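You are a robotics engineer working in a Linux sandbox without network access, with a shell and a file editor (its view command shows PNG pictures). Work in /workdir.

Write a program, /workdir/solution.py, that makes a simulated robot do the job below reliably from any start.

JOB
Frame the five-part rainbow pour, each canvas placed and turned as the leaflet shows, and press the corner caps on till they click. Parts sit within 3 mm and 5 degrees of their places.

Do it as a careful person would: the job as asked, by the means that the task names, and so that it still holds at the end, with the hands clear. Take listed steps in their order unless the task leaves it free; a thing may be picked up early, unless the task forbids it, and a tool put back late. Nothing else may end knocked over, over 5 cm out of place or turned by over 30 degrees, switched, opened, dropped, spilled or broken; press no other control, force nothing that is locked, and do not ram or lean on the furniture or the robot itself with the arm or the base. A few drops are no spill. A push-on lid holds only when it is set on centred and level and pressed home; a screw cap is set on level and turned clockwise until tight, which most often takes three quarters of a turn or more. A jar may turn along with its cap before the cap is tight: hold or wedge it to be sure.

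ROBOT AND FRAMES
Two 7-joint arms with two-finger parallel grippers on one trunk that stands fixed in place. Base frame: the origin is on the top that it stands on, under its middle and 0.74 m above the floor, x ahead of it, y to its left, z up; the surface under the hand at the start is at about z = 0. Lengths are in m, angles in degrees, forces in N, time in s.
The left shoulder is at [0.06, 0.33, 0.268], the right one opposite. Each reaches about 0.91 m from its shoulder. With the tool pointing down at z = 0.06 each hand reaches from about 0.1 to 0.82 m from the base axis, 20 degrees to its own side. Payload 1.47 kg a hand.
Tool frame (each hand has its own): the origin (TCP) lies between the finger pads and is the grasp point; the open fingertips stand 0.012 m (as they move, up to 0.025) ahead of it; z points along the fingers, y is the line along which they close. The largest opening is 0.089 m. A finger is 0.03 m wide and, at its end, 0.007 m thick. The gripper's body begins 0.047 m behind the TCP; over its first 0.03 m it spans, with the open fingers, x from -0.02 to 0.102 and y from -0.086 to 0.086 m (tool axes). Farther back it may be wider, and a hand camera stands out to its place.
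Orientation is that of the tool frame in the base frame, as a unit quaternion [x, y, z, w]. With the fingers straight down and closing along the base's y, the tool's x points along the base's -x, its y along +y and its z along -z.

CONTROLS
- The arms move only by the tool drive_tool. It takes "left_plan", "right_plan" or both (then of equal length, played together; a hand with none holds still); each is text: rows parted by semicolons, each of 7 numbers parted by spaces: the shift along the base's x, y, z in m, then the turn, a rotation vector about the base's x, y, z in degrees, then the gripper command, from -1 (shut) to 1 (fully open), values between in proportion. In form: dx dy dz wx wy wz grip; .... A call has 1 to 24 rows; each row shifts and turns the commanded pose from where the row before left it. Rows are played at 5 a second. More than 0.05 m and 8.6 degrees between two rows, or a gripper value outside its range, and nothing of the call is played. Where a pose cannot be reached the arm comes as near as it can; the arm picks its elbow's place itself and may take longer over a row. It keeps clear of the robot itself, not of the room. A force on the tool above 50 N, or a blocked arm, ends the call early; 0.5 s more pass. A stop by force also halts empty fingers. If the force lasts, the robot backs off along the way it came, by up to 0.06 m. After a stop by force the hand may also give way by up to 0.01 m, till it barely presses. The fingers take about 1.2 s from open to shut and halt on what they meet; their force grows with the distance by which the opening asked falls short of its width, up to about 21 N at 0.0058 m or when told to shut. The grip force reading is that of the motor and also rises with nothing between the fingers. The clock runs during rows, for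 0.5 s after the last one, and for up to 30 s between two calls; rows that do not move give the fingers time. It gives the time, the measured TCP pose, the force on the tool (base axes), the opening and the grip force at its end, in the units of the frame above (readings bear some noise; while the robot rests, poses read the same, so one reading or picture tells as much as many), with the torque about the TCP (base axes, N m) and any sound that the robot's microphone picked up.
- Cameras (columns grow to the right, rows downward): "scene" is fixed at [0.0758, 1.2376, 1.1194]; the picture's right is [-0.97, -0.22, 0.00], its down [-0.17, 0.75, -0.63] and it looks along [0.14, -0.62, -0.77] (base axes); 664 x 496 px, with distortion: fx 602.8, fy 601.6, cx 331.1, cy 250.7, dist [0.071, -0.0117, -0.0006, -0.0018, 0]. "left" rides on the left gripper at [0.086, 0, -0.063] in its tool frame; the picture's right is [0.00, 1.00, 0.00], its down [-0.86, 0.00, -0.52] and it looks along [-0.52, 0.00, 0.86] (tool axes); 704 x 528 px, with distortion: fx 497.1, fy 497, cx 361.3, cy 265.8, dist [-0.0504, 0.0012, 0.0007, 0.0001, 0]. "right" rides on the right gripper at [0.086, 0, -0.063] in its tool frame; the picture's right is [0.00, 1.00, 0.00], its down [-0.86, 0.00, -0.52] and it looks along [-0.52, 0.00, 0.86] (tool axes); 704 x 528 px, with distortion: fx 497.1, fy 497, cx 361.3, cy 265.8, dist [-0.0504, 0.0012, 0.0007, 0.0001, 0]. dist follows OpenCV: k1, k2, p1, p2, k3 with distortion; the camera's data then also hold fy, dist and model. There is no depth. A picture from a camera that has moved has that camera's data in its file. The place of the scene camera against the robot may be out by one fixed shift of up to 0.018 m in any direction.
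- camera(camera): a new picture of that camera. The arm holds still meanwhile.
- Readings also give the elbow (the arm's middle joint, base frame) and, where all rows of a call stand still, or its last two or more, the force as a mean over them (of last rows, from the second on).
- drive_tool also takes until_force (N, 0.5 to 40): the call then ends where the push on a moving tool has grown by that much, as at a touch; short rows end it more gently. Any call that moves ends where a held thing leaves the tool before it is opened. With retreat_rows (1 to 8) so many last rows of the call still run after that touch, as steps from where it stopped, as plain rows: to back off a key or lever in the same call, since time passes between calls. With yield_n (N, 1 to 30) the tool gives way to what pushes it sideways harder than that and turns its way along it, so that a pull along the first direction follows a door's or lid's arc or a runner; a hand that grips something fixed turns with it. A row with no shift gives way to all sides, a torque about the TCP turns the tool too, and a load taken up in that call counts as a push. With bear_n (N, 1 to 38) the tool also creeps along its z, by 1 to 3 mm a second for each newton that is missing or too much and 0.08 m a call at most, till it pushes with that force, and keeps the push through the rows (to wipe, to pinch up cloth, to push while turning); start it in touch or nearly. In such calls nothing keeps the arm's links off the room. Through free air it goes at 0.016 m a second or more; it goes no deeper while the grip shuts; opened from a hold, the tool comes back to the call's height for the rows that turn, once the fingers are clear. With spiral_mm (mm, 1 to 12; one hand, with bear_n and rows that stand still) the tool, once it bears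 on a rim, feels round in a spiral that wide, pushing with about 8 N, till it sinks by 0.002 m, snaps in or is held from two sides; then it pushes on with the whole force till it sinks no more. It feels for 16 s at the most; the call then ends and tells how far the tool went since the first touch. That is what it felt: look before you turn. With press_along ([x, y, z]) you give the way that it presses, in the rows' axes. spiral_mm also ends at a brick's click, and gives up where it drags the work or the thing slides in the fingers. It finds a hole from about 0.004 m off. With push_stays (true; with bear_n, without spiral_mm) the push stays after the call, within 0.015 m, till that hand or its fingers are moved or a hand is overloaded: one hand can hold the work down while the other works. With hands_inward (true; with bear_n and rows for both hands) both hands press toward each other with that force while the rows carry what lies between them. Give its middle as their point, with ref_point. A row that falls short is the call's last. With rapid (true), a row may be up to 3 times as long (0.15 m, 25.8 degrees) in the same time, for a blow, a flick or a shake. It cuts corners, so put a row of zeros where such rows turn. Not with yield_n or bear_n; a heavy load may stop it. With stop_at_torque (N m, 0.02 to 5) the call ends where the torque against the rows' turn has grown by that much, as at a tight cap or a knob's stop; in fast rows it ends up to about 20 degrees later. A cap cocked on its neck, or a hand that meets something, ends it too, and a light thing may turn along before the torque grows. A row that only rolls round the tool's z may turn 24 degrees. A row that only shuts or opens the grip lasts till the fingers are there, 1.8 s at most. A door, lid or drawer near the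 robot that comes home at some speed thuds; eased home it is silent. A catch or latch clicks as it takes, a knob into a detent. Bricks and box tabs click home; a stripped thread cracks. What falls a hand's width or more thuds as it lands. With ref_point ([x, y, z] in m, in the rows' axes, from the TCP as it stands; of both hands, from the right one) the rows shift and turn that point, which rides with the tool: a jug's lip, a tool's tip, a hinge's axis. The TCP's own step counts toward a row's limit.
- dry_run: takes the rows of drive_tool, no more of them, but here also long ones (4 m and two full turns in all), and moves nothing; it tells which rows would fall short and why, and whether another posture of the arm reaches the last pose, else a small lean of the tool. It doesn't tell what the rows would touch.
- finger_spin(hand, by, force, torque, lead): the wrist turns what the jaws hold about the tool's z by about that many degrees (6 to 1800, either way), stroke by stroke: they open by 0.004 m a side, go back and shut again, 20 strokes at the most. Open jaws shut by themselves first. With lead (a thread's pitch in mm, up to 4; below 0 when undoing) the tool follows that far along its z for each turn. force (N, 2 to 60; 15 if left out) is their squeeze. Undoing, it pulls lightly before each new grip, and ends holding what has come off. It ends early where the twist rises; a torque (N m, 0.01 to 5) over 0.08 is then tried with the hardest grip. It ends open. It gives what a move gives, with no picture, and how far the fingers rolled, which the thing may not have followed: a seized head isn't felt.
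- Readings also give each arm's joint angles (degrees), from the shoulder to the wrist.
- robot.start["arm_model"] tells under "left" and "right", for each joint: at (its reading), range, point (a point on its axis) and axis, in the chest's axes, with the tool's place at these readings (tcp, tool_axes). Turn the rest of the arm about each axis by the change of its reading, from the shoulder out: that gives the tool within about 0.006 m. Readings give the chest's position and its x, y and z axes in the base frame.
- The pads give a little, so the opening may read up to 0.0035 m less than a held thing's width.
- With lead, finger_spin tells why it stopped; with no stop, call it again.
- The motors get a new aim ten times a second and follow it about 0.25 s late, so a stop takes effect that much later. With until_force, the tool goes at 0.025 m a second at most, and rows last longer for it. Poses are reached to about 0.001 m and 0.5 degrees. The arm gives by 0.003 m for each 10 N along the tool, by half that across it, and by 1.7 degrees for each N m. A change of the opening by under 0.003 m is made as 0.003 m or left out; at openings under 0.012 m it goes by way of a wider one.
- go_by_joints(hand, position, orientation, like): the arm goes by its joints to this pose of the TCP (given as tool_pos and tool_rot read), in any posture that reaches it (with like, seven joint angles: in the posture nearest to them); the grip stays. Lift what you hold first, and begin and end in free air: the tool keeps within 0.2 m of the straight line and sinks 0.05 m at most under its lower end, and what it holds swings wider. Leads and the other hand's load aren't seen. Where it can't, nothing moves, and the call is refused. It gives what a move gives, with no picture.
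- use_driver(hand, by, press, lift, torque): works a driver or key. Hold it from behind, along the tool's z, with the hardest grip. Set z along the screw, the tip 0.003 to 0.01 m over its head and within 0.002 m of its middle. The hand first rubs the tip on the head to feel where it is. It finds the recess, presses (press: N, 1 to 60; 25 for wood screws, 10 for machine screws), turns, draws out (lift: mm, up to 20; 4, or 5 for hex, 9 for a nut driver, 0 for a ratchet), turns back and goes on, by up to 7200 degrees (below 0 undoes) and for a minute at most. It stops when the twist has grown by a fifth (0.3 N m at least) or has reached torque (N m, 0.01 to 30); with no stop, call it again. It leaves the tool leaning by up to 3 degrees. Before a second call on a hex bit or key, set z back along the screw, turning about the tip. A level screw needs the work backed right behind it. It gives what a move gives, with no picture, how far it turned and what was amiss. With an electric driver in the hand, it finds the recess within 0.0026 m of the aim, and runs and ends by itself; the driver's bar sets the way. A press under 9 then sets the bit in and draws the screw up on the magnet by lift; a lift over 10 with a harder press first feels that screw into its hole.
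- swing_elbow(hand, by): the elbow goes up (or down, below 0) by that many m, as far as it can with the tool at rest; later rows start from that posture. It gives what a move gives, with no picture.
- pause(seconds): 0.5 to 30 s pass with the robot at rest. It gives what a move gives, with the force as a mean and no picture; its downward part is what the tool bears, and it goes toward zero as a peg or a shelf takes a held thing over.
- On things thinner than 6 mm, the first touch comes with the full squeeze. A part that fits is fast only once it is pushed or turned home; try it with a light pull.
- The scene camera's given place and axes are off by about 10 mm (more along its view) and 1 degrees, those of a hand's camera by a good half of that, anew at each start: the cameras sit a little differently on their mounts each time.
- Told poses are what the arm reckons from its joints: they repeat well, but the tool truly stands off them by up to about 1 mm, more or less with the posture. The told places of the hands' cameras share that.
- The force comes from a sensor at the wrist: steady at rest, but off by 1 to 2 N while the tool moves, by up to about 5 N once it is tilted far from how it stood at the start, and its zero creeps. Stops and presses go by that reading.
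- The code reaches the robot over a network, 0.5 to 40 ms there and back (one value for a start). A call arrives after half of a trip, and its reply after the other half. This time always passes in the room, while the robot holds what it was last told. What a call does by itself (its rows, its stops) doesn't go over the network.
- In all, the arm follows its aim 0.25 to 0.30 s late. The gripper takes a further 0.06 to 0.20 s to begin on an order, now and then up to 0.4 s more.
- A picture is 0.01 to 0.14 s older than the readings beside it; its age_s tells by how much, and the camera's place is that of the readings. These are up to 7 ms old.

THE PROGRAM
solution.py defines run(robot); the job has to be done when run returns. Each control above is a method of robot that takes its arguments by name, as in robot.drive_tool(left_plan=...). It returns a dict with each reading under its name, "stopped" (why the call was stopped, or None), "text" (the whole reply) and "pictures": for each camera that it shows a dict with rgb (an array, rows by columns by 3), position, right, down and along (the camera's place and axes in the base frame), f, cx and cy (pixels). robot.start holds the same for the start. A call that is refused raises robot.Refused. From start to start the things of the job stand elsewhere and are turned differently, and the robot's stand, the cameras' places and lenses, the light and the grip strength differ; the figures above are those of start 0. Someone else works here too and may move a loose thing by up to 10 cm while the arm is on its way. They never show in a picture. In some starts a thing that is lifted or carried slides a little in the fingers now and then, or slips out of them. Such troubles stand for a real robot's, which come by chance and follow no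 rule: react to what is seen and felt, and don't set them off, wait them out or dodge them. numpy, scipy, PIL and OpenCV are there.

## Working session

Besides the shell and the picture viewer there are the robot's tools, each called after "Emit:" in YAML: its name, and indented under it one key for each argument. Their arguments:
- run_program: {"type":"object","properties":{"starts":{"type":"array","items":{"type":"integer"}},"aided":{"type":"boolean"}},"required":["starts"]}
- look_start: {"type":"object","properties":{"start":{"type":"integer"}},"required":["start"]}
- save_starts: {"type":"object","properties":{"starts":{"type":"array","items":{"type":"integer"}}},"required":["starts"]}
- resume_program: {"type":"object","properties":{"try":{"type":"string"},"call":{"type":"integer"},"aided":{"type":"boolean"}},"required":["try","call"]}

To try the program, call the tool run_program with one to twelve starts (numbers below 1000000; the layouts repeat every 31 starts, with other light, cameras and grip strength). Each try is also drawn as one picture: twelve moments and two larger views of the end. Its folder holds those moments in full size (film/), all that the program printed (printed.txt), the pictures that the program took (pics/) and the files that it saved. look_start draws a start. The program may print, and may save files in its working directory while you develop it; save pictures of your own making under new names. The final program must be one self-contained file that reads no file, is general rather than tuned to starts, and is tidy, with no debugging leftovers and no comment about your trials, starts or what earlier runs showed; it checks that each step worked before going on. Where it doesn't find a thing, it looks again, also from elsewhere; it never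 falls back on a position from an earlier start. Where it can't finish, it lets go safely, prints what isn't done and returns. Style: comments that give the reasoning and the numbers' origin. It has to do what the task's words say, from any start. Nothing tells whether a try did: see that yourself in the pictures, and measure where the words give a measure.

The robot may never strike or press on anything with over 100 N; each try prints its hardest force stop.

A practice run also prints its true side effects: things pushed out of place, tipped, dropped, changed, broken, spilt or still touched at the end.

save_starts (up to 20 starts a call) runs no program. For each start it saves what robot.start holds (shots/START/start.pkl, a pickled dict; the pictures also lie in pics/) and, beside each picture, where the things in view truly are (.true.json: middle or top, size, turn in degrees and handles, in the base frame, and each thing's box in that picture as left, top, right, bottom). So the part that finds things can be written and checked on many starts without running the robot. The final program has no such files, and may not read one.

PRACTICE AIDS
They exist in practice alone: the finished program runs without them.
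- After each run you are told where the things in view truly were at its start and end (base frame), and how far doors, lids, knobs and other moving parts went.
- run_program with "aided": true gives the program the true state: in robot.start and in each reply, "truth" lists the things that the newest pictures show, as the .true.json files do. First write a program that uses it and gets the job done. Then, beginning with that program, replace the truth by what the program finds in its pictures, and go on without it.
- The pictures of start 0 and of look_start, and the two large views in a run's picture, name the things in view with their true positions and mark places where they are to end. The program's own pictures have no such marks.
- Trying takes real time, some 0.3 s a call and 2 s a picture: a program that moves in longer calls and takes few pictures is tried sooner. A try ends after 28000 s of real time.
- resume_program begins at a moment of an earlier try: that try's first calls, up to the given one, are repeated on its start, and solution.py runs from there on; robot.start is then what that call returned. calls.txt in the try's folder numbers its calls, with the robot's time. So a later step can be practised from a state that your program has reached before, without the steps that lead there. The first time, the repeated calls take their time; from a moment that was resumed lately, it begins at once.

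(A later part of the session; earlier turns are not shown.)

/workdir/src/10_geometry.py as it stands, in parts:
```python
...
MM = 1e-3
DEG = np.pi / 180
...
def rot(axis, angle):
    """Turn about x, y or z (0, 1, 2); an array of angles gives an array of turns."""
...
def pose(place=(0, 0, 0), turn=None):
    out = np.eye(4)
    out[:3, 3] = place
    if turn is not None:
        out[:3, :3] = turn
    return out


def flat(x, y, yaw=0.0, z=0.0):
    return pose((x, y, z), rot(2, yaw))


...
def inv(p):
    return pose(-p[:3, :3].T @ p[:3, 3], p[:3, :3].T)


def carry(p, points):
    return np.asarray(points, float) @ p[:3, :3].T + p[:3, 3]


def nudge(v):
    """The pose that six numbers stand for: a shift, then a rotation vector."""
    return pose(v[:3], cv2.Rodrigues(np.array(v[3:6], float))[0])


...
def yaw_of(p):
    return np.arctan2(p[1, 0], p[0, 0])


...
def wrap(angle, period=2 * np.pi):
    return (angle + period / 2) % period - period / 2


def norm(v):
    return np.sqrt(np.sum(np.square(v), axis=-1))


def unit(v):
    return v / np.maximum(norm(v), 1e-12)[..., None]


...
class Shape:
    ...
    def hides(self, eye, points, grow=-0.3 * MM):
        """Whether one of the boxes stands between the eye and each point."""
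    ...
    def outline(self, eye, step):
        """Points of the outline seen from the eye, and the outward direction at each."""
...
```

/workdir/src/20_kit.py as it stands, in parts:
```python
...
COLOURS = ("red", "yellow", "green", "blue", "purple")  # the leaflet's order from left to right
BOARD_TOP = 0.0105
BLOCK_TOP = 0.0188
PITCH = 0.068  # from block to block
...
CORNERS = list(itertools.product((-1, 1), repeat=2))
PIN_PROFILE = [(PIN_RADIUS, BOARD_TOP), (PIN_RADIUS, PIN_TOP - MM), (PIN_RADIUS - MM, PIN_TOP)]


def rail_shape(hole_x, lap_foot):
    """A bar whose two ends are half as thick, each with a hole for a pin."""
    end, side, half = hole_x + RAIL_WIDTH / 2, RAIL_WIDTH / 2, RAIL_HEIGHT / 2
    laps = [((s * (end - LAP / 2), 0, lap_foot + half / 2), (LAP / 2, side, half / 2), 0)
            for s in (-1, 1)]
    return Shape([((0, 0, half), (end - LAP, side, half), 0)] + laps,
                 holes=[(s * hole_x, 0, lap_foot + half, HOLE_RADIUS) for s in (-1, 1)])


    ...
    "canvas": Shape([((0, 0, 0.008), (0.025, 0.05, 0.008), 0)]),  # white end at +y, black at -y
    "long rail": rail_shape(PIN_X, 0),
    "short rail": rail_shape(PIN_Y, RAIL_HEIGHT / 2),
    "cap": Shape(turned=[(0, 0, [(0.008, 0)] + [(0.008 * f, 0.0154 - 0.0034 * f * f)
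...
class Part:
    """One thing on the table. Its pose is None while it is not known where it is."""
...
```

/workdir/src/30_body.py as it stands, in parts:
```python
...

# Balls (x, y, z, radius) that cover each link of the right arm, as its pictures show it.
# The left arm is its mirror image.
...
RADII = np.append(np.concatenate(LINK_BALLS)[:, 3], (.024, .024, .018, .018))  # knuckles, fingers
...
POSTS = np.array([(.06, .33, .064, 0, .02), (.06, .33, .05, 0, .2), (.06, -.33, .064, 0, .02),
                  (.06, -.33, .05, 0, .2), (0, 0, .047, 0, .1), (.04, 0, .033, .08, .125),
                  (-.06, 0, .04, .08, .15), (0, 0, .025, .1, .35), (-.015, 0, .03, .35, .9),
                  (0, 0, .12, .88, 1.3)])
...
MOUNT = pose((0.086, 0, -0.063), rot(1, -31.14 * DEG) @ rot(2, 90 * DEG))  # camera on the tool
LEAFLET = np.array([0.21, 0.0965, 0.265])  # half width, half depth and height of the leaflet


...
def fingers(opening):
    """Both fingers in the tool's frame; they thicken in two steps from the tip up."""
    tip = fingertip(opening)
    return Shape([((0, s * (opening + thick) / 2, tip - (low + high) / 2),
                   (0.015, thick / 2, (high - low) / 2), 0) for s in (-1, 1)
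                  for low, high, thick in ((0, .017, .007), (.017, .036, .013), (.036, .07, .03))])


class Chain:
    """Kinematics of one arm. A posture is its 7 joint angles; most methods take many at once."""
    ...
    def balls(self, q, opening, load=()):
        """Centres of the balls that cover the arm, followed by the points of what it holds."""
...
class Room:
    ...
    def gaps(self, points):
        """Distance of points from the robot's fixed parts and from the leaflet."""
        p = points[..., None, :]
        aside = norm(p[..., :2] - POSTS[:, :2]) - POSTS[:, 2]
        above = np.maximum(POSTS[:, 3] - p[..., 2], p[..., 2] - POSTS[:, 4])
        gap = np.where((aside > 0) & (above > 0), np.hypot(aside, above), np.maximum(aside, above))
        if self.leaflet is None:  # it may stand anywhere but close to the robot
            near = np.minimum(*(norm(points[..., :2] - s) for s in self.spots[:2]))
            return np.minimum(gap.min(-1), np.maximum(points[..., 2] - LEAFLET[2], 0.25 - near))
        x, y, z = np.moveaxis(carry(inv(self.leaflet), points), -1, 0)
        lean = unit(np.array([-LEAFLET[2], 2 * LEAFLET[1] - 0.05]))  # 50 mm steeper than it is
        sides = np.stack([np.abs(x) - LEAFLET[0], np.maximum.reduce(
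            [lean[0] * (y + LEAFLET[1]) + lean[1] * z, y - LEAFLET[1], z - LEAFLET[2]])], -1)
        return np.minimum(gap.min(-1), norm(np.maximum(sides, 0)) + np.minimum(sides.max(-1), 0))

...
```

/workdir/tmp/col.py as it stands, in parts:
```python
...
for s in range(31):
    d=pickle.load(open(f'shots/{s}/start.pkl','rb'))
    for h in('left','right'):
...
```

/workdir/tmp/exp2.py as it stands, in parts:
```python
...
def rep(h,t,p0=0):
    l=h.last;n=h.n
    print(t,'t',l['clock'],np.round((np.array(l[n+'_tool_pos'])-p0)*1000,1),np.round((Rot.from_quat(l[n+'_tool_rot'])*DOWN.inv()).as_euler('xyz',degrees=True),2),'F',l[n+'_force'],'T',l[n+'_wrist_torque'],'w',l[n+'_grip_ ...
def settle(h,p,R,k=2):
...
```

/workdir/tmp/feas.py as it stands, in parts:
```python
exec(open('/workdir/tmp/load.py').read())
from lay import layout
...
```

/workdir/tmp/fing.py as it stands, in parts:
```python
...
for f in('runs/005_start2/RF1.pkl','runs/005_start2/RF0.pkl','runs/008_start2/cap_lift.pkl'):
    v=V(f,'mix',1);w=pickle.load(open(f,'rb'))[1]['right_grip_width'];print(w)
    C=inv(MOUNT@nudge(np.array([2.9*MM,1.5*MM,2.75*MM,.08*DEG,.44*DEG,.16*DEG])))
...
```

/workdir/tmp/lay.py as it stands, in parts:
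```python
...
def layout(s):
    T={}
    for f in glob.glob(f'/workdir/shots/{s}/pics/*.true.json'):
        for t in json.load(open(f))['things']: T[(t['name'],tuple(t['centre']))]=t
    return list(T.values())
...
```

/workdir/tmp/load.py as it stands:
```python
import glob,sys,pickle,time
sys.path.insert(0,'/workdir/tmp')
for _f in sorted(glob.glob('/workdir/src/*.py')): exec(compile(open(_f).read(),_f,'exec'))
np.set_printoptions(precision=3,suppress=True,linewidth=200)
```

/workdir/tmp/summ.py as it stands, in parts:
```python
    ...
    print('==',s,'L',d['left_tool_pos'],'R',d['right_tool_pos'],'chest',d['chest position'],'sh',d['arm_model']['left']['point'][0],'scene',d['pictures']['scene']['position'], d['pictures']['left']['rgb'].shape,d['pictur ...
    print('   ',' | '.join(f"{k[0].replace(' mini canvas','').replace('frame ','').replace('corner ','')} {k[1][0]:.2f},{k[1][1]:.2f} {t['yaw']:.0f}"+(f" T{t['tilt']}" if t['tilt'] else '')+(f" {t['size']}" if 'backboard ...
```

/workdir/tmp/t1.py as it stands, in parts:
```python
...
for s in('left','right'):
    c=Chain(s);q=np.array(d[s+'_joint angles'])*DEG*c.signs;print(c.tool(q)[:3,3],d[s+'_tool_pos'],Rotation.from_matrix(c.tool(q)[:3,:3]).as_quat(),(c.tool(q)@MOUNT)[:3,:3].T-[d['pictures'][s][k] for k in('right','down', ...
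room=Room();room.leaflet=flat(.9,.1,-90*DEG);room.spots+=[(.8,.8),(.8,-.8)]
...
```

View /workdir/tmp/a.png

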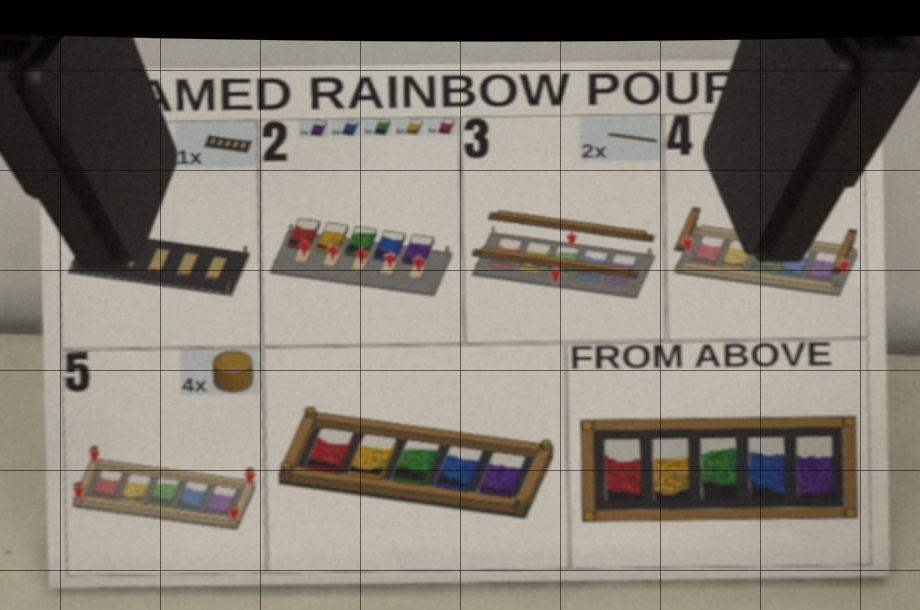

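```bash
cd /workdir && python3 - <<'EOF'
p='/workdir/src/30_body.py';s=open(p).read()
s=s.replace('''LEAFLET = np.array([0.21, 0.0965, 0.265])  # half width, half depth and height of the leaflet
''','')
s=s.replace('''        lean = unit(np.array([-LEAFLET[2], 2 * LEAFLET[1] - 0.05]))  # 50 mm steeper than it is
        sides = np.stack([np.abs(x) - LEAFLET[0], np.maximum.reduce(
            [lean[0] * (y + LEAFLET[1]) + lean[1] * z, y - LEAFLET[1], z - LEAFLET[2]])], -1)
''','''        face = z * np.sin(LEAFLET_LEAN) - (y + LEAFLET[1]) * np.cos(LEAFLET_LEAN)
        sides = np.stack([np.abs(x) - LEAFLET[0], np.maximum(face, z - LEAFLET[2])], -1)
''')
open(p,'w').write(s)
p='/workdir/src/20_kit.py';s=open(p).read()
s=s.replace('''

def rail_shape''','''LEAFLET = np.array([0.21, 0.0965, 0.265])  # half width, half depth and height of its stand
LEAFLET_LEAN = 30 * DEG


def rail_shape''',1)
s=s.replace("PIN_TOP)]\nLEAFLET","PIN_TOP)]\nLEAFLET")
open(p,'w').write(s)
EOF
cat > src/40_sight.py <<'EOF'


# ---------------------------------------------------------------- seeing
# A thing is first found by its colours, to a few mm, and then measured by its outline.

# Colour classes, as bits. Hue and strength are the angle and length of (log R/G, log G/B) less
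# the table's own, which takes out the light and the camera's cast.
PLAIN, DARK, WOOD, RED, YELLOW, GREEN, BLUE, PURPLE = (1 << k for k in range(8))
PAINTS = dict(zip(COLOURS, (RED, YELLOW, GREEN, BLUE, PURPLE)))
HUES = {WOOD: (56, 14, 0.2, 0.85), RED: (-10, 26, 0.5, 9), YELLOW: (82, 17, 0.45, 9),
        GREEN: (138, 30, 0.45, 9), BLUE: (234, 24, 0.5, 9), PURPLE: (294, 24, 0.55, 9)}
BALL = unit(np.array([d for d in itertools.product((-1, 0, 1), repeat=3) if any(d)]))


class View:
    """One picture of a hand's camera, undistorted, and the tool's pose when it was taken."""

    def __init__(self, picture, arm, robot_balls):
        self.arm = arm
        # The camera's axes are told with more digits than the tool's, the tool's place steadier.
        axes = Rotation.from_matrix(np.array([picture[k] for k in ("right", "down", "along")]).T)
        self.tool = pose(arm.pose[:3, 3], axes.as_matrix() @ MOUNT[:3, :3].T)
        self.lens = np.array([[picture["f"], 0, picture["cx"]], [0, picture["fy"], picture["cy"]],
                              [0, 0, 1]])
        self.size = picture["rgb"].shape[1::-1]
        maps = cv2.initUndistortRectifyMap(self.lens, np.array(picture["dist"], float), None,
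                                           self.lens, self.size, cv2.CV_32FC1)
        self.rgb = cv2.remap(np.ascontiguousarray(picture["rgb"]), *maps, cv2.INTER_CUBIC)
        ring = rot(2, np.arange(12) * 30 * DEG)[:, :, 0]
        solids = [c + 1.25 * r * BALL for c, r in robot_balls]
        solids += [np.vstack([(x, y, z) + (r + 0.008) * ring for z in ends])
                   for x, y, r, *ends in POSTS]
        solids += [carry(self.tool, piece) for piece in fingers(arm.width).pieces]
        self.shown = ~self.cover(solids, 3)
        self.shown[:3] = self.shown[-3:] = self.shown[:, :3] = self.shown[:, -3:] = False

    @property
    def camera(self):
        return self.tool @ self.arm.mount

    def project(self, points):
        """Pixels of points in the camera's frame; what is behind it lands far outside."""
        flat_points = points[..., :2] / np.maximum(points[..., 2:], 0.005)
        return flat_points * self.lens.diagonal()[:2] + self.lens[:2, 2]

    def pixels(self, points):
        return self.project(carry(inv(self.camera), points))

    def ground(self, pixels, z):
        """Where the pixels' rays meet the level z."""
        rays = np.append(pixels, np.ones((len(pixels), 1)), 1) @ np.linalg.inv(self.lens).T
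        rays, eye = rays @ self.camera[:3, :3].T, self.camera[:3, 3]
        return eye + rays * (z - eye[2]) / np.minimum(rays[:, 2:], -0.05)

    def lookup(self, image, pixels):
        at = np.clip(np.rint(pixels), 0, np.array(self.size) - 1).astype(int)
        return image[at[..., 1], at[..., 0]]

    def cover(self, solids, margin):
        """Mask of the pixels that convex solids, each given by its corners, stand in."""
        mask, camera = np.zeros(self.size[::-1], np.uint8), inv(self.camera)
        for corners in solids:
            seen = carry(camera, corners)
            if seen[:, 2].max() > 0.02:
                pixels = np.clip(self.project(seen), -20000, 20000).astype(np.int32)
                cv2.fillConvexPoly(mask, cv2.convexHull(pixels), 1)
        return cv2.dilate(mask, np.ones((2 * margin + 1,) * 2, np.uint8)) > 0

    @functools.cached_property
    def classes(self):
        """Each pixel's colour classes; 0 where the robot is in the way."""
        log = np.log(cv2.GaussianBlur(self.rgb.astype(np.float32), (0, 0), 1) + 4)
        tint, light = log[..., :2] - log[..., 1:], log.max(2)
        rows, columns = np.nonzero(self.shown[::4, ::4])
        some = 4 * np.stack([columns, rows], 1)
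        ahead = norm(self.ground(some, 0) - (0.3, 0, 0))
        some = some[ahead <= np.percentile(ahead, 70)]  # leaves out most of floor and wall
        some = some[self.lookup(light, some) >= np.percentile(self.lookup(light, some), 45)]
        tint = tint - np.median(self.lookup(tint, some), 0)
        light = light - np.median(self.lookup(light, some))
        hue, strength = np.arctan2(tint[..., 1], tint[..., 0]) / DEG, norm(tint)
        out = np.where((light < -0.6) & (strength < 0.4), DARK, 0)
        for bit, (middle, width, weakest, strongest) in HUES.items():
            out[(np.abs(wrap(hue - middle, 360)) < width) & (strength > weakest)
                & (strength < strongest)] |= bit
        out[out == DARK | WOOD] = WOOD
        return (np.maximum(out, PLAIN) * self.shown).astype(np.uint8)

    def edges(self, pixels, normals, reach):
        """The four clearest edges along each normal: how far off each is, and how clear (0 to 1)."""
        image = cv2.GaussianBlur(self.rgb.astype(np.float32), (0, 0), 0.6)
        steps = np.arange(-reach - 1.5, reach + 1.6, 0.5)
        line = pixels[:, None] + steps[:, None] * normals[:, None]
        aside = normals[:, None, ::-1] * (1, -1)
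        profile = sum(cv2.remap(image, (line + k * aside).astype(np.float32), None, cv2.INTER_CUBIC)
                      for k in (-1.5, 0, 1.5)) / 3
        slope = norm(profile[:, 2:] - profile[:, :-2])
        before, here, after = slope[:, :-2], slope[:, 1:-1], slope[:, 2:]
        peak = (here > before) & (here >= after) & self.lookup(self.shown, line[:, 2:-2])
        place = steps[2:-2] + 0.25 * (before - after) / np.minimum(before - 2 * here + after, -1e-6)
        height = np.maximum(here - 2.5, 0) * peak  # the grain makes slopes of up to 2.5 levels
        best = np.argsort(-height, 1)[:, :4]
        height = np.take_along_axis(height, best, 1)
        return np.take_along_axis(place * peak, best, 1), height / (height + 6)


Fit = collections.namedtuple("Fit", "pose share doubt mount")


def spread(x=0.0, y=0.0, z=0.0, roll=0.0, pitch=0.0, yaw=0.0):
    """How far a pose may be off, in mm and degrees along and about its own axes."""
    return np.array([x * MM, y * MM, z * MM, roll * DEG, pitch * DEG, yaw * DEG])


def outline_in(view, things, seen, hiders):
    """Outline points of a group of (shape, pose), whose frame the camera sees at `seen`."""
    eye, found = inv(seen)[:3, 3], []
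    for shape, place in things:
        far = max(norm(carry(place, shape.centre) - eye) - norm(shape.half), abs(eye[2]), 0.06)
        points, outward = shape.outline(carry(inv(place), eye), min(0.012 * far, 0.004))
        found.append((carry(place, points), outward @ place[:3, :3].T))
    points, outward = (np.concatenate(column) for column in zip(*found))
    keep = view.lookup(view.shown, view.project(carry(seen, points)))
    points, outward = points[keep], outward[keep]
    for group, grow in ((things, -0.3 * MM), (hiders, 1.5 * MM)):
        for shape, place in group:
            keep = ~shape.hides(carry(inv(place), eye), carry(inv(place), points), grow)
            points, outward = points[keep], outward[keep]
    pixels = view.project(carry(seen, points))
    out, along = (view.project(carry(seen, points + 1e-4 * d)) - pixels
                  for d in (outward, unit(np.cross(outward, points - eye))))
    normals = unit(along[:, ::-1] * (1, -1))
    return points, pixels, normals * np.sign(np.sum(normals * out, 1))[:, None]


def settle(slopes, places, clear, offset, tries):
    """The step, in units of the spread, that puts most outline points on edges.

    Several random first guesses are each drawn to their nearest edges by least squares with an
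    ever narrower kernel, and the best end is taken: shadows and neighbours make false edges.
    """
    count = slopes.shape[1]
    steps = np.random.default_rng(0).normal(size=(tries, count)) * (np.arange(tries) > 0)[:, None]
    widest = max(0.25 * norm(slopes).max(), 2) if tries > 1 else 1.5
    for width in np.geomspace(widest, 0.7, 9):
        miss = places - (steps @ slopes.T)[..., None]
        pull = clear / (1 + (miss / width) ** 2) ** 2
        nearest = pull.argmax(2)[..., None]
        miss, pull = (np.take_along_axis(v, nearest, 2)[..., 0] for v in (miss, pull))
        weight = pull / (2 * width) ** 2  # neighbouring points err alike, so each counts less
        normal = (slopes.T * weight[:, None]) @ slopes + np.eye(count)
        wanted = (weight * miss) @ slopes - steps - offset
        steps = steps + np.linalg.solve(normal, wanted[..., None])[..., 0]
    best = np.argmax(pull.sum(1) - 0.5 * np.sum((steps + offset) ** 2, 1))
    return steps[best], np.mean(pull[best] > 0.08), np.linalg.inv(normal[best]).diagonal() ** 0.5


def fit(views, things, start, leeway, hiders=(), mount_leeway=spread()):
    """Measure the pose of a rigid group of (shape, pose), and if asked the camera's mount too.

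    hiders are other (shape, pose) in the base frame. The result's share is the part of the
    outline that lies on edges, its doubt what remains of the leeway.
    """
    scale = np.append(leeway, mount_leeway)
    free = np.diag(scale)[scale > 0]
    x = np.zeros(len(free))

    def seen(view, at):
        v = at @ free
        return inv(view.camera @ nudge(v[6:])) @ start @ nudge(v[:6])

    for tries in (48, 1, 1):
        found = []
        local = [(shape, inv(start @ nudge(x @ free)) @ place) for shape, place in hiders]
        for view in views:
            points, pixels, normals = outline_in(view, things, seen(view, x), local)
            if len(points) >= 8:
                slopes = np.stack([np.sum((view.project(carry(seen(view, x + 0.01 * d), points))
                                           - pixels) * normals, 1) / 0.01 for d in np.eye(len(x))], 1)
                reach = np.clip(2.5 * norm(slopes).max(), 4, 70) if tries > 1 else 4
                found.append((slopes, *view.edges(pixels, normals, reach)))
        if not found:
            return Fit(start, 0.0, leeway, np.eye(4))
        step, share, doubt = settle(*(np.concatenate(column) for column in zip(*found)), x, tries)
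        x = x + step
    return Fit(start @ nudge(x @ free), share, (doubt @ free)[:6], nudge((x @ free)[6:]))


def grid(xs, ys, z):
    return np.array([(x, y, z) for x in np.atleast_1d(xs) for y in np.atleast_1d(ys)])


def span(half, count):
    return np.linspace(-half, half, count)


def pattern(part):
    """What a part looks like: groups of (classes, points). The first is its own colour."""
    other = 255 & ~WOOD
    if part.kind == "canvas":
        paint, across = PAINTS[part.colour], span(0.021, 7)
        return [(paint, grid(across, span(0.014, 5) - 0.006, 0.016)),
                (DARK, grid(across, (-0.047, -0.044), 0.016)),
                (PLAIN, grid(across, (0.038, 0.045), 0.016)),
                (255 & ~paint, grid((-0.035, 0.035), span(0.02, 5), 0.008)),
                (255 & ~DARK, grid(across, -0.061, 0.008))]
    if part.kind == "board":
        blocks = np.arange(-2, 3) * PITCH
        return [(DARK, np.vstack([grid(span(0.17, 12), (-0.078, -0.056, 0.056, 0.078), BOARD_TOP),
                                  grid((-0.19, -0.168, 0.168, 0.19), span(0.05, 5), BOARD_TOP)])),
                (255 & ~DARK, grid(span(0.18, 12), (-0.095, 0.095), 0.005)),
                (255 & ~DARK, grid((-0.206, 0.206), span(0.07, 7), 0.005)),
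                (DARK, grid(blocks[1:] - PITCH / 2, span(0.03, 5), BOARD_TOP)),
                (255 & ~DARK, grid(np.add.outer(blocks, (-0.009, 0.009)).ravel(), span(0.025, 3),
                                   BLOCK_TOP))]
    if part.kind in ("cap", "tape"):
        ring = rot(2, np.arange(16) * 22.5 * DEG)[:, :, 0]
        bit, inner, outer = (YELLOW, 0.005, 0.018) if part.kind == "cap" else (BLUE, 0.051, 0.072)
        return [(bit, inner * ring + 1.6 * part.shape.centre),
                (255 & ~bit, outer * ring + part.shape.centre)]
    end = part.shape.half[0]
    return [(WOOD, grid(span(end - 0.02, 24), (-0.006, 0.006), 0.012)),
            (other, grid(span(end - 0.02, 12), (-0.02, 0.02), 0.01))] + [
        group for s in (-1, 1) for group in (
            (WOOD, grid(s * (end - np.array([0.005, 0.012, 0.02])), (-0.006, 0.006), 0.01)),
            (other, grid(s * (end + np.array([0.008, 0.014])), span(0.005, 3), 0.01)))]


def leaflet_pattern():
    """The two rows of five colours in the leaflet's large drawings (mm on its face)."""
    groups = []
    for k, colour in enumerate(COLOURS):
        for x, z in ((78 + 24 * k, 52), (-68 + 21.5 * k, 64.5 - 3.1 * k)):
            x, z, _ = MM * grid(x + span(5, 3), z + span(3, 3), 0).T
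            groups.append((PAINTS[colour], np.stack([x, z * np.tan(LEAFLET_LEAN) - LEAFLET[1], z], 1)))
    return groups


def patches(view, classes, bits, least, z=0.012):
    """Connected patches of a colour, each as points on the level z and its area (m2)."""
    mask = cv2.morphologyEx((classes & bits > 0).astype(np.uint8), cv2.MORPH_OPEN, np.ones((3, 3)))
    count, names, stats, _ = cv2.connectedComponentsWithStats(mask)
    found = []
    for k in range(1, count):
        if stats[k, cv2.CC_STAT_AREA] >= 20:
            points = view.ground(np.argwhere(names == k)[:, ::-1], z)
            depth = carry(inv(view.camera), points)[:, 2]
            area = np.sum(depth ** 3) / view.lens[0, 0] ** 2 / (view.camera[2, 3] - z)
            if area > least and depth.min() < 1.0:
                found.append((points, area))
    return found


def match(view, classes, groups, guesses):
    """The (x, y, yaw) near the guesses at which a pattern fits best, and each group's share."""
    points = np.concatenate([p for _, p in groups])
    wanted = np.concatenate([np.full(len(p), bits, np.uint8) for bits, p in groups])
    member = np.concatenate([np.tile(row / len(p), (len(p), 1))
                             for row, (_, p) in zip(np.eye(len(groups)), groups)])
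    size, draw = np.abs(points[:, :2]).max(0), np.random.default_rng(0)
    for step in (0.016, 0.008, 0.005, 0.003, 0.002, 0.0):
        placed = points @ rot(2, -guesses[:, 2]) + (guesses * (1, 1, 0))[:, None]
        shares = (view.lookup(classes, view.pixels(placed)) & wanted > 0) @ member
        order = np.argsort(-shares.sum(1) - shares[:, 0])[:12]
        best, share = guesses[order], shares[order[0]]
        jolts = draw.normal(size=(12, 24, 3)) * draw.random((12, 24, 1)) * step
        jolts *= (max(1, 12 * size[0]), 1, 1 / size.max())
        guesses = np.vstack([best, (best[:, None] + jolts @ rot(2, -best[:, 2])).reshape(-1, 3)])
    return flat(*best[0]), share


def spot_leaflet(view):
    """The leaflet's pose, or None. First guesses: a red and a blue patch 3 canvases apart."""
    groups, guesses = leaflet_pattern(), []
    reds, blues = ([p.mean(0) for p, area in patches(view, view.classes, bit, 4e-5, 0.052)
                    if area < 1.2e-3] for bit in (RED, BLUE))
    for red, blue in itertools.product(reds, blues):
        if abs(norm(blue - red) - 0.072) < 0.012:
            yaw = np.arctan2(*(blue - red)[1::-1])
            guesses.append((*(red - rot(2, yaw) @ groups[0][1].mean(0))[:2], yaw))
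    if guesses:
        place, share = match(view, view.classes, groups, np.repeat(guesses, 12, 0))
        if np.sum(share > 0.6) >= 8:
            return place
    return None


# Least area (m2) of a part's own colour: about half of what it shows from straight above.
LEAST_AREA = {"board": 0.004, "canvas": 0.0009, "long rail": 0.003, "short rail": 0.0014,
              "cap": 0.0001, "tape": 0.002}


def spot(view, classes, part, groups):
    """Poses at which the picture shows a part, and the middles of its colour's other patches."""
    found, unexplained, draw = [], [], np.random.default_rng(0)
    for points, area in patches(view, classes, groups[0][0], LEAST_AREA[part.kind] / 3):
        if part.kind == "cap" and area > 8 * LEAST_AREA["cap"]:
            continue
        if area > LEAST_AREA[part.kind]:
            a, b = points[draw.integers(len(points), size=(2, min(len(points), 1200)))]
            guesses = np.column_stack([(a + b)[:, :2] / 2, np.arctan2(*(a - b).T[1::-1])])
            place, share = match(view, classes, groups, guesses)
            if share.min() > 0.45 and share.mean() > 0.8:
                found.append(place)
                continue
        unexplained.append(np.median(points, 0))
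    return found, unexplained
EOF
sed -i '1s/.*/import collections\nimport functools\nimport itertools/' src/10_geometry.py
cat > tmp/off.py <<'EOF'
exec(open('/workdir/tmp/load.py').read())
from lay import layout
class FA:
    def __init__(s,side): s.side=side;s.mount=MOUNT.copy();s.chain=Chain(side)
def mkview(pic,l,arm):
    h=arm.side;arm.pose=pose(l[h+'_tool_pos'],Rotation.from_quat(l[h+'_tool_rot']).as_matrix());arm.width=l[h+'_grip_width'];B=[]
    for s in('left','right'):
        c=Chain(s);b=list(zip(c.balls(np.array(l[s+'_joint angles'])*DEG*c.signs,l[s+'_grip_width']),RADII));B+=b[:-9] if s==h else b
    return View(pic,arm,B)
def loadview(f,arms):
    r,l=pickle.load(open(f,'rb'));h=list(r['pictures'])[0];return mkview(r['pictures'][h],l,arms[h])
PAL=np.zeros((256,3),'u1')
for i in range(256):
    cs=[c for b,c in((PLAIN,(200,200,200)),(DARK,(70,70,70)),(WOOD,(40,100,170)),(RED,(0,0,255)),(YELLOW,(0,255,255)),(GREEN,(0,200,0)),(BLUE,(255,0,0)),(PURPLE,(200,0,160))) if i&b]
    if cs: PAL[i]=np.mean(cs,0)
def draw(im,v,shape,T,col=(0,255,0)):
    _,u,_=outline_in(v,[(shape,np.eye(4))],inv(v.camera)@T,[])
    for p in u: cv2.circle(im,tuple(np.rint(p).astype(int)),1,col,-1)
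def sheet(ims,cols,sc,f='/workdir/tmp/a.png'):
    ims=[cv2.resize(i,None,fx=sc,fy=sc,interpolation=cv2.INTER_AREA) for i in ims]
    while len(ims)%cols: ims.append(ims[0]*0)
    cv2.imwrite(f,np.vstack([np.hstack(ims[i:i+cols]) for i in range(0,len(ims),cols)]))
def tname(t): return t['name'].replace(' mini','').replace('frame ','').replace('corner ','').replace('backboard','board').replace('masking ','')
EOF
cat > tmp/t2.py <<'EOF'
exec(open('/workdir/tmp/off.py').read())
parts=[Part('board'),Part('long rail'),Part('short rail'),Part('cap')]+[Part('canvas',c) for c in COLOURS]
ims=[];st=collections.defaultdict(list);T0=time.time()
for s in range(31):
    d=pickle.load(open(f'shots/{s}/start.pkl','rb'));tr=layout(s)
    for h in('left','right'):
        v=mkview(d['pictures'][h],d,FA(h));im=v.rgb[...,::-1].copy();bad=False
        for p in parts:
            f,u=spot(v,v.classes,p,pattern(p));mine=[t for t in tr if tname(t)==p.name];hit=set()
            for T in f:
                r=fit([v],[(p.shape,np.eye(4))],T,spread(4,4,5,yaw=0 if p.kind=='cap' else .25/p.shape.half.max()));draw(im,v,p.shape,r.pose)
                e=[norm(T[:2,3]-t['centre'][:2]) for t in mine]+[9];k=np.argmin(e)
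                if e[k]<.02: hit.add(k);st[p.kind].append((r.share,e[k],0 if p.kind=='cap' else abs(wrap(yaw_of(r.pose)/DEG-mine[k]['yaw'],360 if p.colour else 180))))
                else: print(s,h,'FALSE',p.name,T[:2,3],'share %.2f'%r.share);bad=True
            for k,t in enumerate(mine):
                c=carry(flat(*t['centre'][:2],t['yaw']*DEG),np.concatenate(p.shape.pieces))
                if k not in hit and v.lookup(v.shown,v.pixels(c)).all(): print(s,h,'MISS',p.name,t['centre']);bad=True
        if bad: cv2.putText(im,f'{s}{h}',(3,24),0,1,(255,0,255),2);ims+=[im,PAL[v.classes]]
for k,v in st.items(): print(k,len(v),np.percentile(v,[0,10,50,100],axis=0).T.round(3).tolist())
print(time.time()-T0);sheet(ims[:24],6,.47)
EOF
python3 tmp/t2.py
```

```text
0 left FALSE cap [0.26  0.639] share 0.48
1 right FALSE cap [0.666 0.238] share 0.83
2 left FALSE cap [0.374 0.372] share 0.45
2 left FALSE cap [0.694 0.157] share 0.59
3 left FALSE cap [0.7  0.13] share 0.69
3 right FALSE short rail [ 0.718 -0.009] share 0.71
3 right FALSE cap [0.676 0.01 ] share 0.83
3 right FALSE blue canvas [ 0.702 -0.305] share 0.18
4 left FALSE short rail [0.682 0.293] share 0.67
4 left FALSE cap [0.662 0.33 ] share 0.55
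4 right FALSE cap [0.62  0.221] share 0.55
5 left FALSE cap [0.632 0.1  ] share 0.72
5 left FALSE cap [ 0.658 -0.071] share 0.66
5 left FALSE cap [0.707 0.19 ] share 0.66
5 left FALSE cap [0.914 0.128] share 0.55
6 left FALSE cap [0.688 0.223] share 0.83
6 left FALSE cap [0.8   0.311] share 0.45
7 left FALSE cap [ 0.725 -0.028] share 0.69
7 right FALSE short rail [ 0.621 -0.097] share 0.63
7 right FALSE short rail [0.716 0.048] share 0.53
7 right FALSE cap [ 0.613 -0.061] share 0.48
7 right FALSE cap [0.751 0.062] share 0.55
8 left FALSE cap [0.627 0.023] share 0.66
8 left FALSE cap [0.642 0.192] share 0.62
8 left FALSE cap [0.737 0.277] share 0.48
8 left FALSE cap [0.922 0.194] share 0.69
8 right FALSE short rail [0.667 0.051] share 0.69
8 right FALSE cap [0.636 0.066] share 0.66
9 left FALSE short rail [ 0.583 -0.055] share 0.63
9 left FALSE short rail [0.636 0.119] share 0.64
9 left FALSE cap [0.549 0.416] share 0.34
9 left FALSE cap [ 0.561 -0.011] share 0.62
9 left FALSE cap [0.625 0.15 ] share 0.79
9 left FALSE cap [0.763 0.234] share 0.55
9 right FALSE cap [0.552 0.032] share 0.72
10 left FALSE cap [0.657 0.099] share 0.66
10 left FALSE cap [0.678 0.258] share 0.59
10 left FALSE cap [0.788 0.344] share 0.45
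11 left FALSE short rail [0.614 0.072] share 0.67
11 left FALSE short rail [0.618 0.255] share 0.53
11 left FALSE cap [0.58  0.107] share 0.69
11 left FALSE cap [0.606 0.277] share 0.69
11 left FALSE cap [0.7   0.379] share 0.34
11 left FALSE cap [0.873 0.323] share 0.62
12 left FALSE short rail [0.722 0.025] share 0.59
12 left FALSE cap [0.335 0.241] share 0.62
12 left FALSE cap [ 0.666 -0.121] share 0.48
12 left FALSE cap [0.697 0.057] share 0.55
13 left FALSE cap [0.647 0.105] share 0.66
13 left FALSE cap [0.654 0.276] share 0.72
13 left FALSE cap [0.748 0.368] share 0.38
13 left FALSE cap [0.924 0.313] share 0.69
13 right FALSE cap [0.648 0.146] share 0.54
14 left FALSE cap [0.631 0.147] share 0.76
14 left FALSE cap [0.704 0.202] share 0.45
14 right FALSE cap [0.67  0.042] share 0.62
14 right FALSE cap [0.678 0.222] share 0.64
15 left FALSE short rail [0.674 0.187] share 0.67
15 left FALSE short rail [0.683 0.362] share 0.62
15 left FALSE cap [0.637 0.214] share 0.90
15 left FALSE cap [0.672 0.389] share 0.69
16 left FALSE short rail [0.663 0.254] share 0.59
16 left FALSE cap [0.628 0.277] share 0.66
16 left FALSE cap [0.633 0.465] share 0.66
17 left FALSE short rail [ 0.748 -0.111] share 0.77
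17 left FALSE cap [0.586 0.028] share 0.69
17 left FALSE cap [0.601 0.138] share 0.69
17 left FALSE cap [ 0.694 -0.096] share 0.62
17 left FALSE cap [0.782 0.163] share 0.66
17 left MISS cap [0.754, -0.258, 0.008]
17 right FALSE board [ 0.473 -0.313] share 0.50
18 left FALSE short rail [0.62  0.327] share 0.55
18 left FALSE cap [0.598 0.165] share 0.69
18 left FALSE cap [0.643 0.346] share 0.69
19 left FALSE short rail [0.724 0.045] share 0.62
19 left FALSE cap [0.696 0.07 ] share 0.55
20 left FALSE cap [0.576 0.207] share 0.69
20 right FALSE short rail [0.638 0.093] share 0.72
20 right FALSE cap [0.595 0.107] share 0.86
21 left FALSE cap [0.695 0.212] share 0.66
21 right FALSE cap [0.679 0.092] share 0.59
22 left FALSE cap [0.598 0.301] share 0.59
22 left FALSE cap [0.673 0.371] share 0.38
22 left FALSE cap [0.835 0.254] share 0.69
22 right FALSE short rail [0.612 0.181] share 0.64
22 right FALSE cap [0.587 0.199] share 0.62
23 left FALSE short rail [0.718 0.269] share 0.68
23 left FALSE cap [0.675 0.129] share 0.79
23 left FALSE cap [0.699 0.293] share 0.72
23 left FALSE cap [0.813 0.395] share 0.48
24 left FALSE short rail [0.725 0.149] share 0.60
24 left FALSE cap [ 0.686 -0.005] share 0.72
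24 left FALSE cap [0.701 0.183] share 0.69
24 right FALSE cap [0.689 0.057] share 0.66
25 left FALSE cap [ 0.62  -0.024] share 0.62
25 left FALSE cap [0.646 0.147] share 0.52
25 right FALSE short rail [0.641 0.017] share 0.57
25 right FALSE cap [0.609 0.039] share 0.69
25 right FALSE cap [0.63 0.22] share 0.69
26 left FALSE short rail [0.622 0.39 ] share 0.56
26 left FALSE cap [0.604 0.412] share 0.62
26 left FALSE cap [0.617 0.242] share 0.55
26 left FALSE cap [0.883 0.462] share 0.90
27 left FALSE short rail [0.605 0.117] share 0.75
27 left FALSE short rail [0.619 0.291] share 0.67
27 left FALSE cap [0.572 0.148] share 0.66
27 left FALSE cap [0.604 0.318] share 0.72
27 right FALSE cap [0.561 0.193] share 0.62
28 left FALSE short rail [0.735 0.222] share 0.65
28 left FALSE cap [0.694 0.074] share 0.62
28 left FALSE cap [0.711 0.258] share 0.66
28 right FALSE cap [0.691 0.114] share 0.55
28 right FALSE red canvas [ 0.337 -0.166] share 0.42
29 left FALSE short rail [ 0.705 -0.055] share 0.60
29 left FALSE cap [ 0.678 -0.029] share 0.62
30 left FALSE short rail [0.611 0.412] share 0.71
30 left FALSE cap [0.612 0.252] share 0.72
30 left FALSE cap [0.621 0.435] share 0.83
canvas 43 [[0.184, 0.639, 0.976, 1.0], [0.002, 0.003, 0.007, 0.019], [0.008, 0.05, 0.418, 38.71]]
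cap 73 [[0.414, 0.765, 0.966, 1.0], [0.0, 0.002, 0.006, 0.017], [0.0, 0.0, 0.0, 0.0]]
short rail 10 [[0.496, 0.73, 0.903, 1.0], [0.001, 0.001, 0.005, 0.012], [0.019, 0.041, 0.21, 0.96]]
long rail 28 [[0.803, 0.885, 0.968, 1.0], [0.0, 0.002, 0.006, 0.015], [0.013, 0.092, 0.302, 0.771]]
18.40009069442749
```

```bash
cd /workdir
python3 - <<'EOF'
p='/workdir/tmp/t2.py';s=open(p).read()
s=s.replace("bad=False\n","""bad=False
        LF=[flat(*t['centre'][:2],t['yaw']*DEG) for t in tr if 'leaf' in t['name']];cl=v.classes
        if LF:
            cl=cl*~v.cover([carry(LF[0],LEAFLET_CORNERS)],2);T=spot_leaflet(v);vis=np.mean([v.lookup(v.shown,v.pixels(carry(LF[0],g[1]))).all() for g in leaflet_pattern()])
            if T is not None: D=inv(LF[0])@T;st['leaf'].append((D[0,3],D[1,3],yaw_of(D)/DEG))
            elif vis>.75: print(s,h,'MISS leaflet',vis);bad=True
""").replace("spot(v,v.classes","spot(v,cl").replace("if e[k]<.02:","if e[k]<.02 and r.share<.6: print(s,h,'LOW',p.name,r.share);bad=True\n                if e[k]<.02:")
open(p,'w').write(s)
p='/workdir/src/20_kit.py';s=open(p).read()
s=s.replace("LEAFLET_LEAN = 30 * DEG\n","""LEAFLET_LEAN = 30 * DEG
LEAFLET_CORNERS = np.array([(s * LEAFLET[0], y, z) for s in (-1, 1) for y, z in (
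    (-LEAFLET[1], 0), (LEAFLET[1], 0), (LEAFLET[2] * np.tan(LEAFLET_LEAN) - LEAFLET[1], LEAFLET[2]))])
""")
open(p,'w').write(s)
EOF
python3 tmp/t2.py
```

```text
0 left FALSE cap [0.26  0.639] share 0.48
1 left LOW short rail 0.4957983193277311
1 left LOW purple canvas 0.5487804878048781
2 left FALSE cap [0.374 0.372] share 0.45
2 right LOW red canvas 0.3333333333333333
3 right FALSE blue canvas [ 0.702 -0.305] share 0.18
4 left MISS leaflet 0.8
7 right LOW green canvas 0.18421052631578946
9 left FALSE cap [0.549 0.416] share 0.34
11 right LOW green canvas 0.35294117647058826
12 left FALSE cap [0.335 0.241] share 0.62
17 left MISS cap [0.754, -0.258, 0.008]
17 right FALSE board [ 0.473 -0.313] share 0.50
17 right LOW cap 0.41379310344827586
25 left MISS leaflet 0.8
25 right LOW cap 0.5714285714285714
28 right FALSE red canvas [ 0.337 -0.166] share 0.42
canvas 43 [[0.184, 0.639, 0.976, 1.0], [0.002, 0.003, 0.007, 0.019], [0.008, 0.05, 0.418, 38.71]]
cap 73 [[0.414, 0.765, 0.966, 1.0], [0.0, 0.002, 0.006, 0.017], [0.0, 0.0, 0.0, 0.0]]
short rail 10 [[0.496, 0.715, 0.928, 1.0], [0.001, 0.001, 0.006, 0.012], [0.026, 0.042, 0.21, 0.96]]
long rail 28 [[0.803, 0.891, 0.968, 1.0], [0.0, 0.002, 0.005, 0.015], [0.01, 0.095, 0.302, 0.772]]
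leaf 21 [[-0.013, -0.007, 0.001, 0.004], [-0.006, 0.002, 0.008, 0.019], [-2.284, -1.74, -0.457, 2.082]]
12.971643686294556
```

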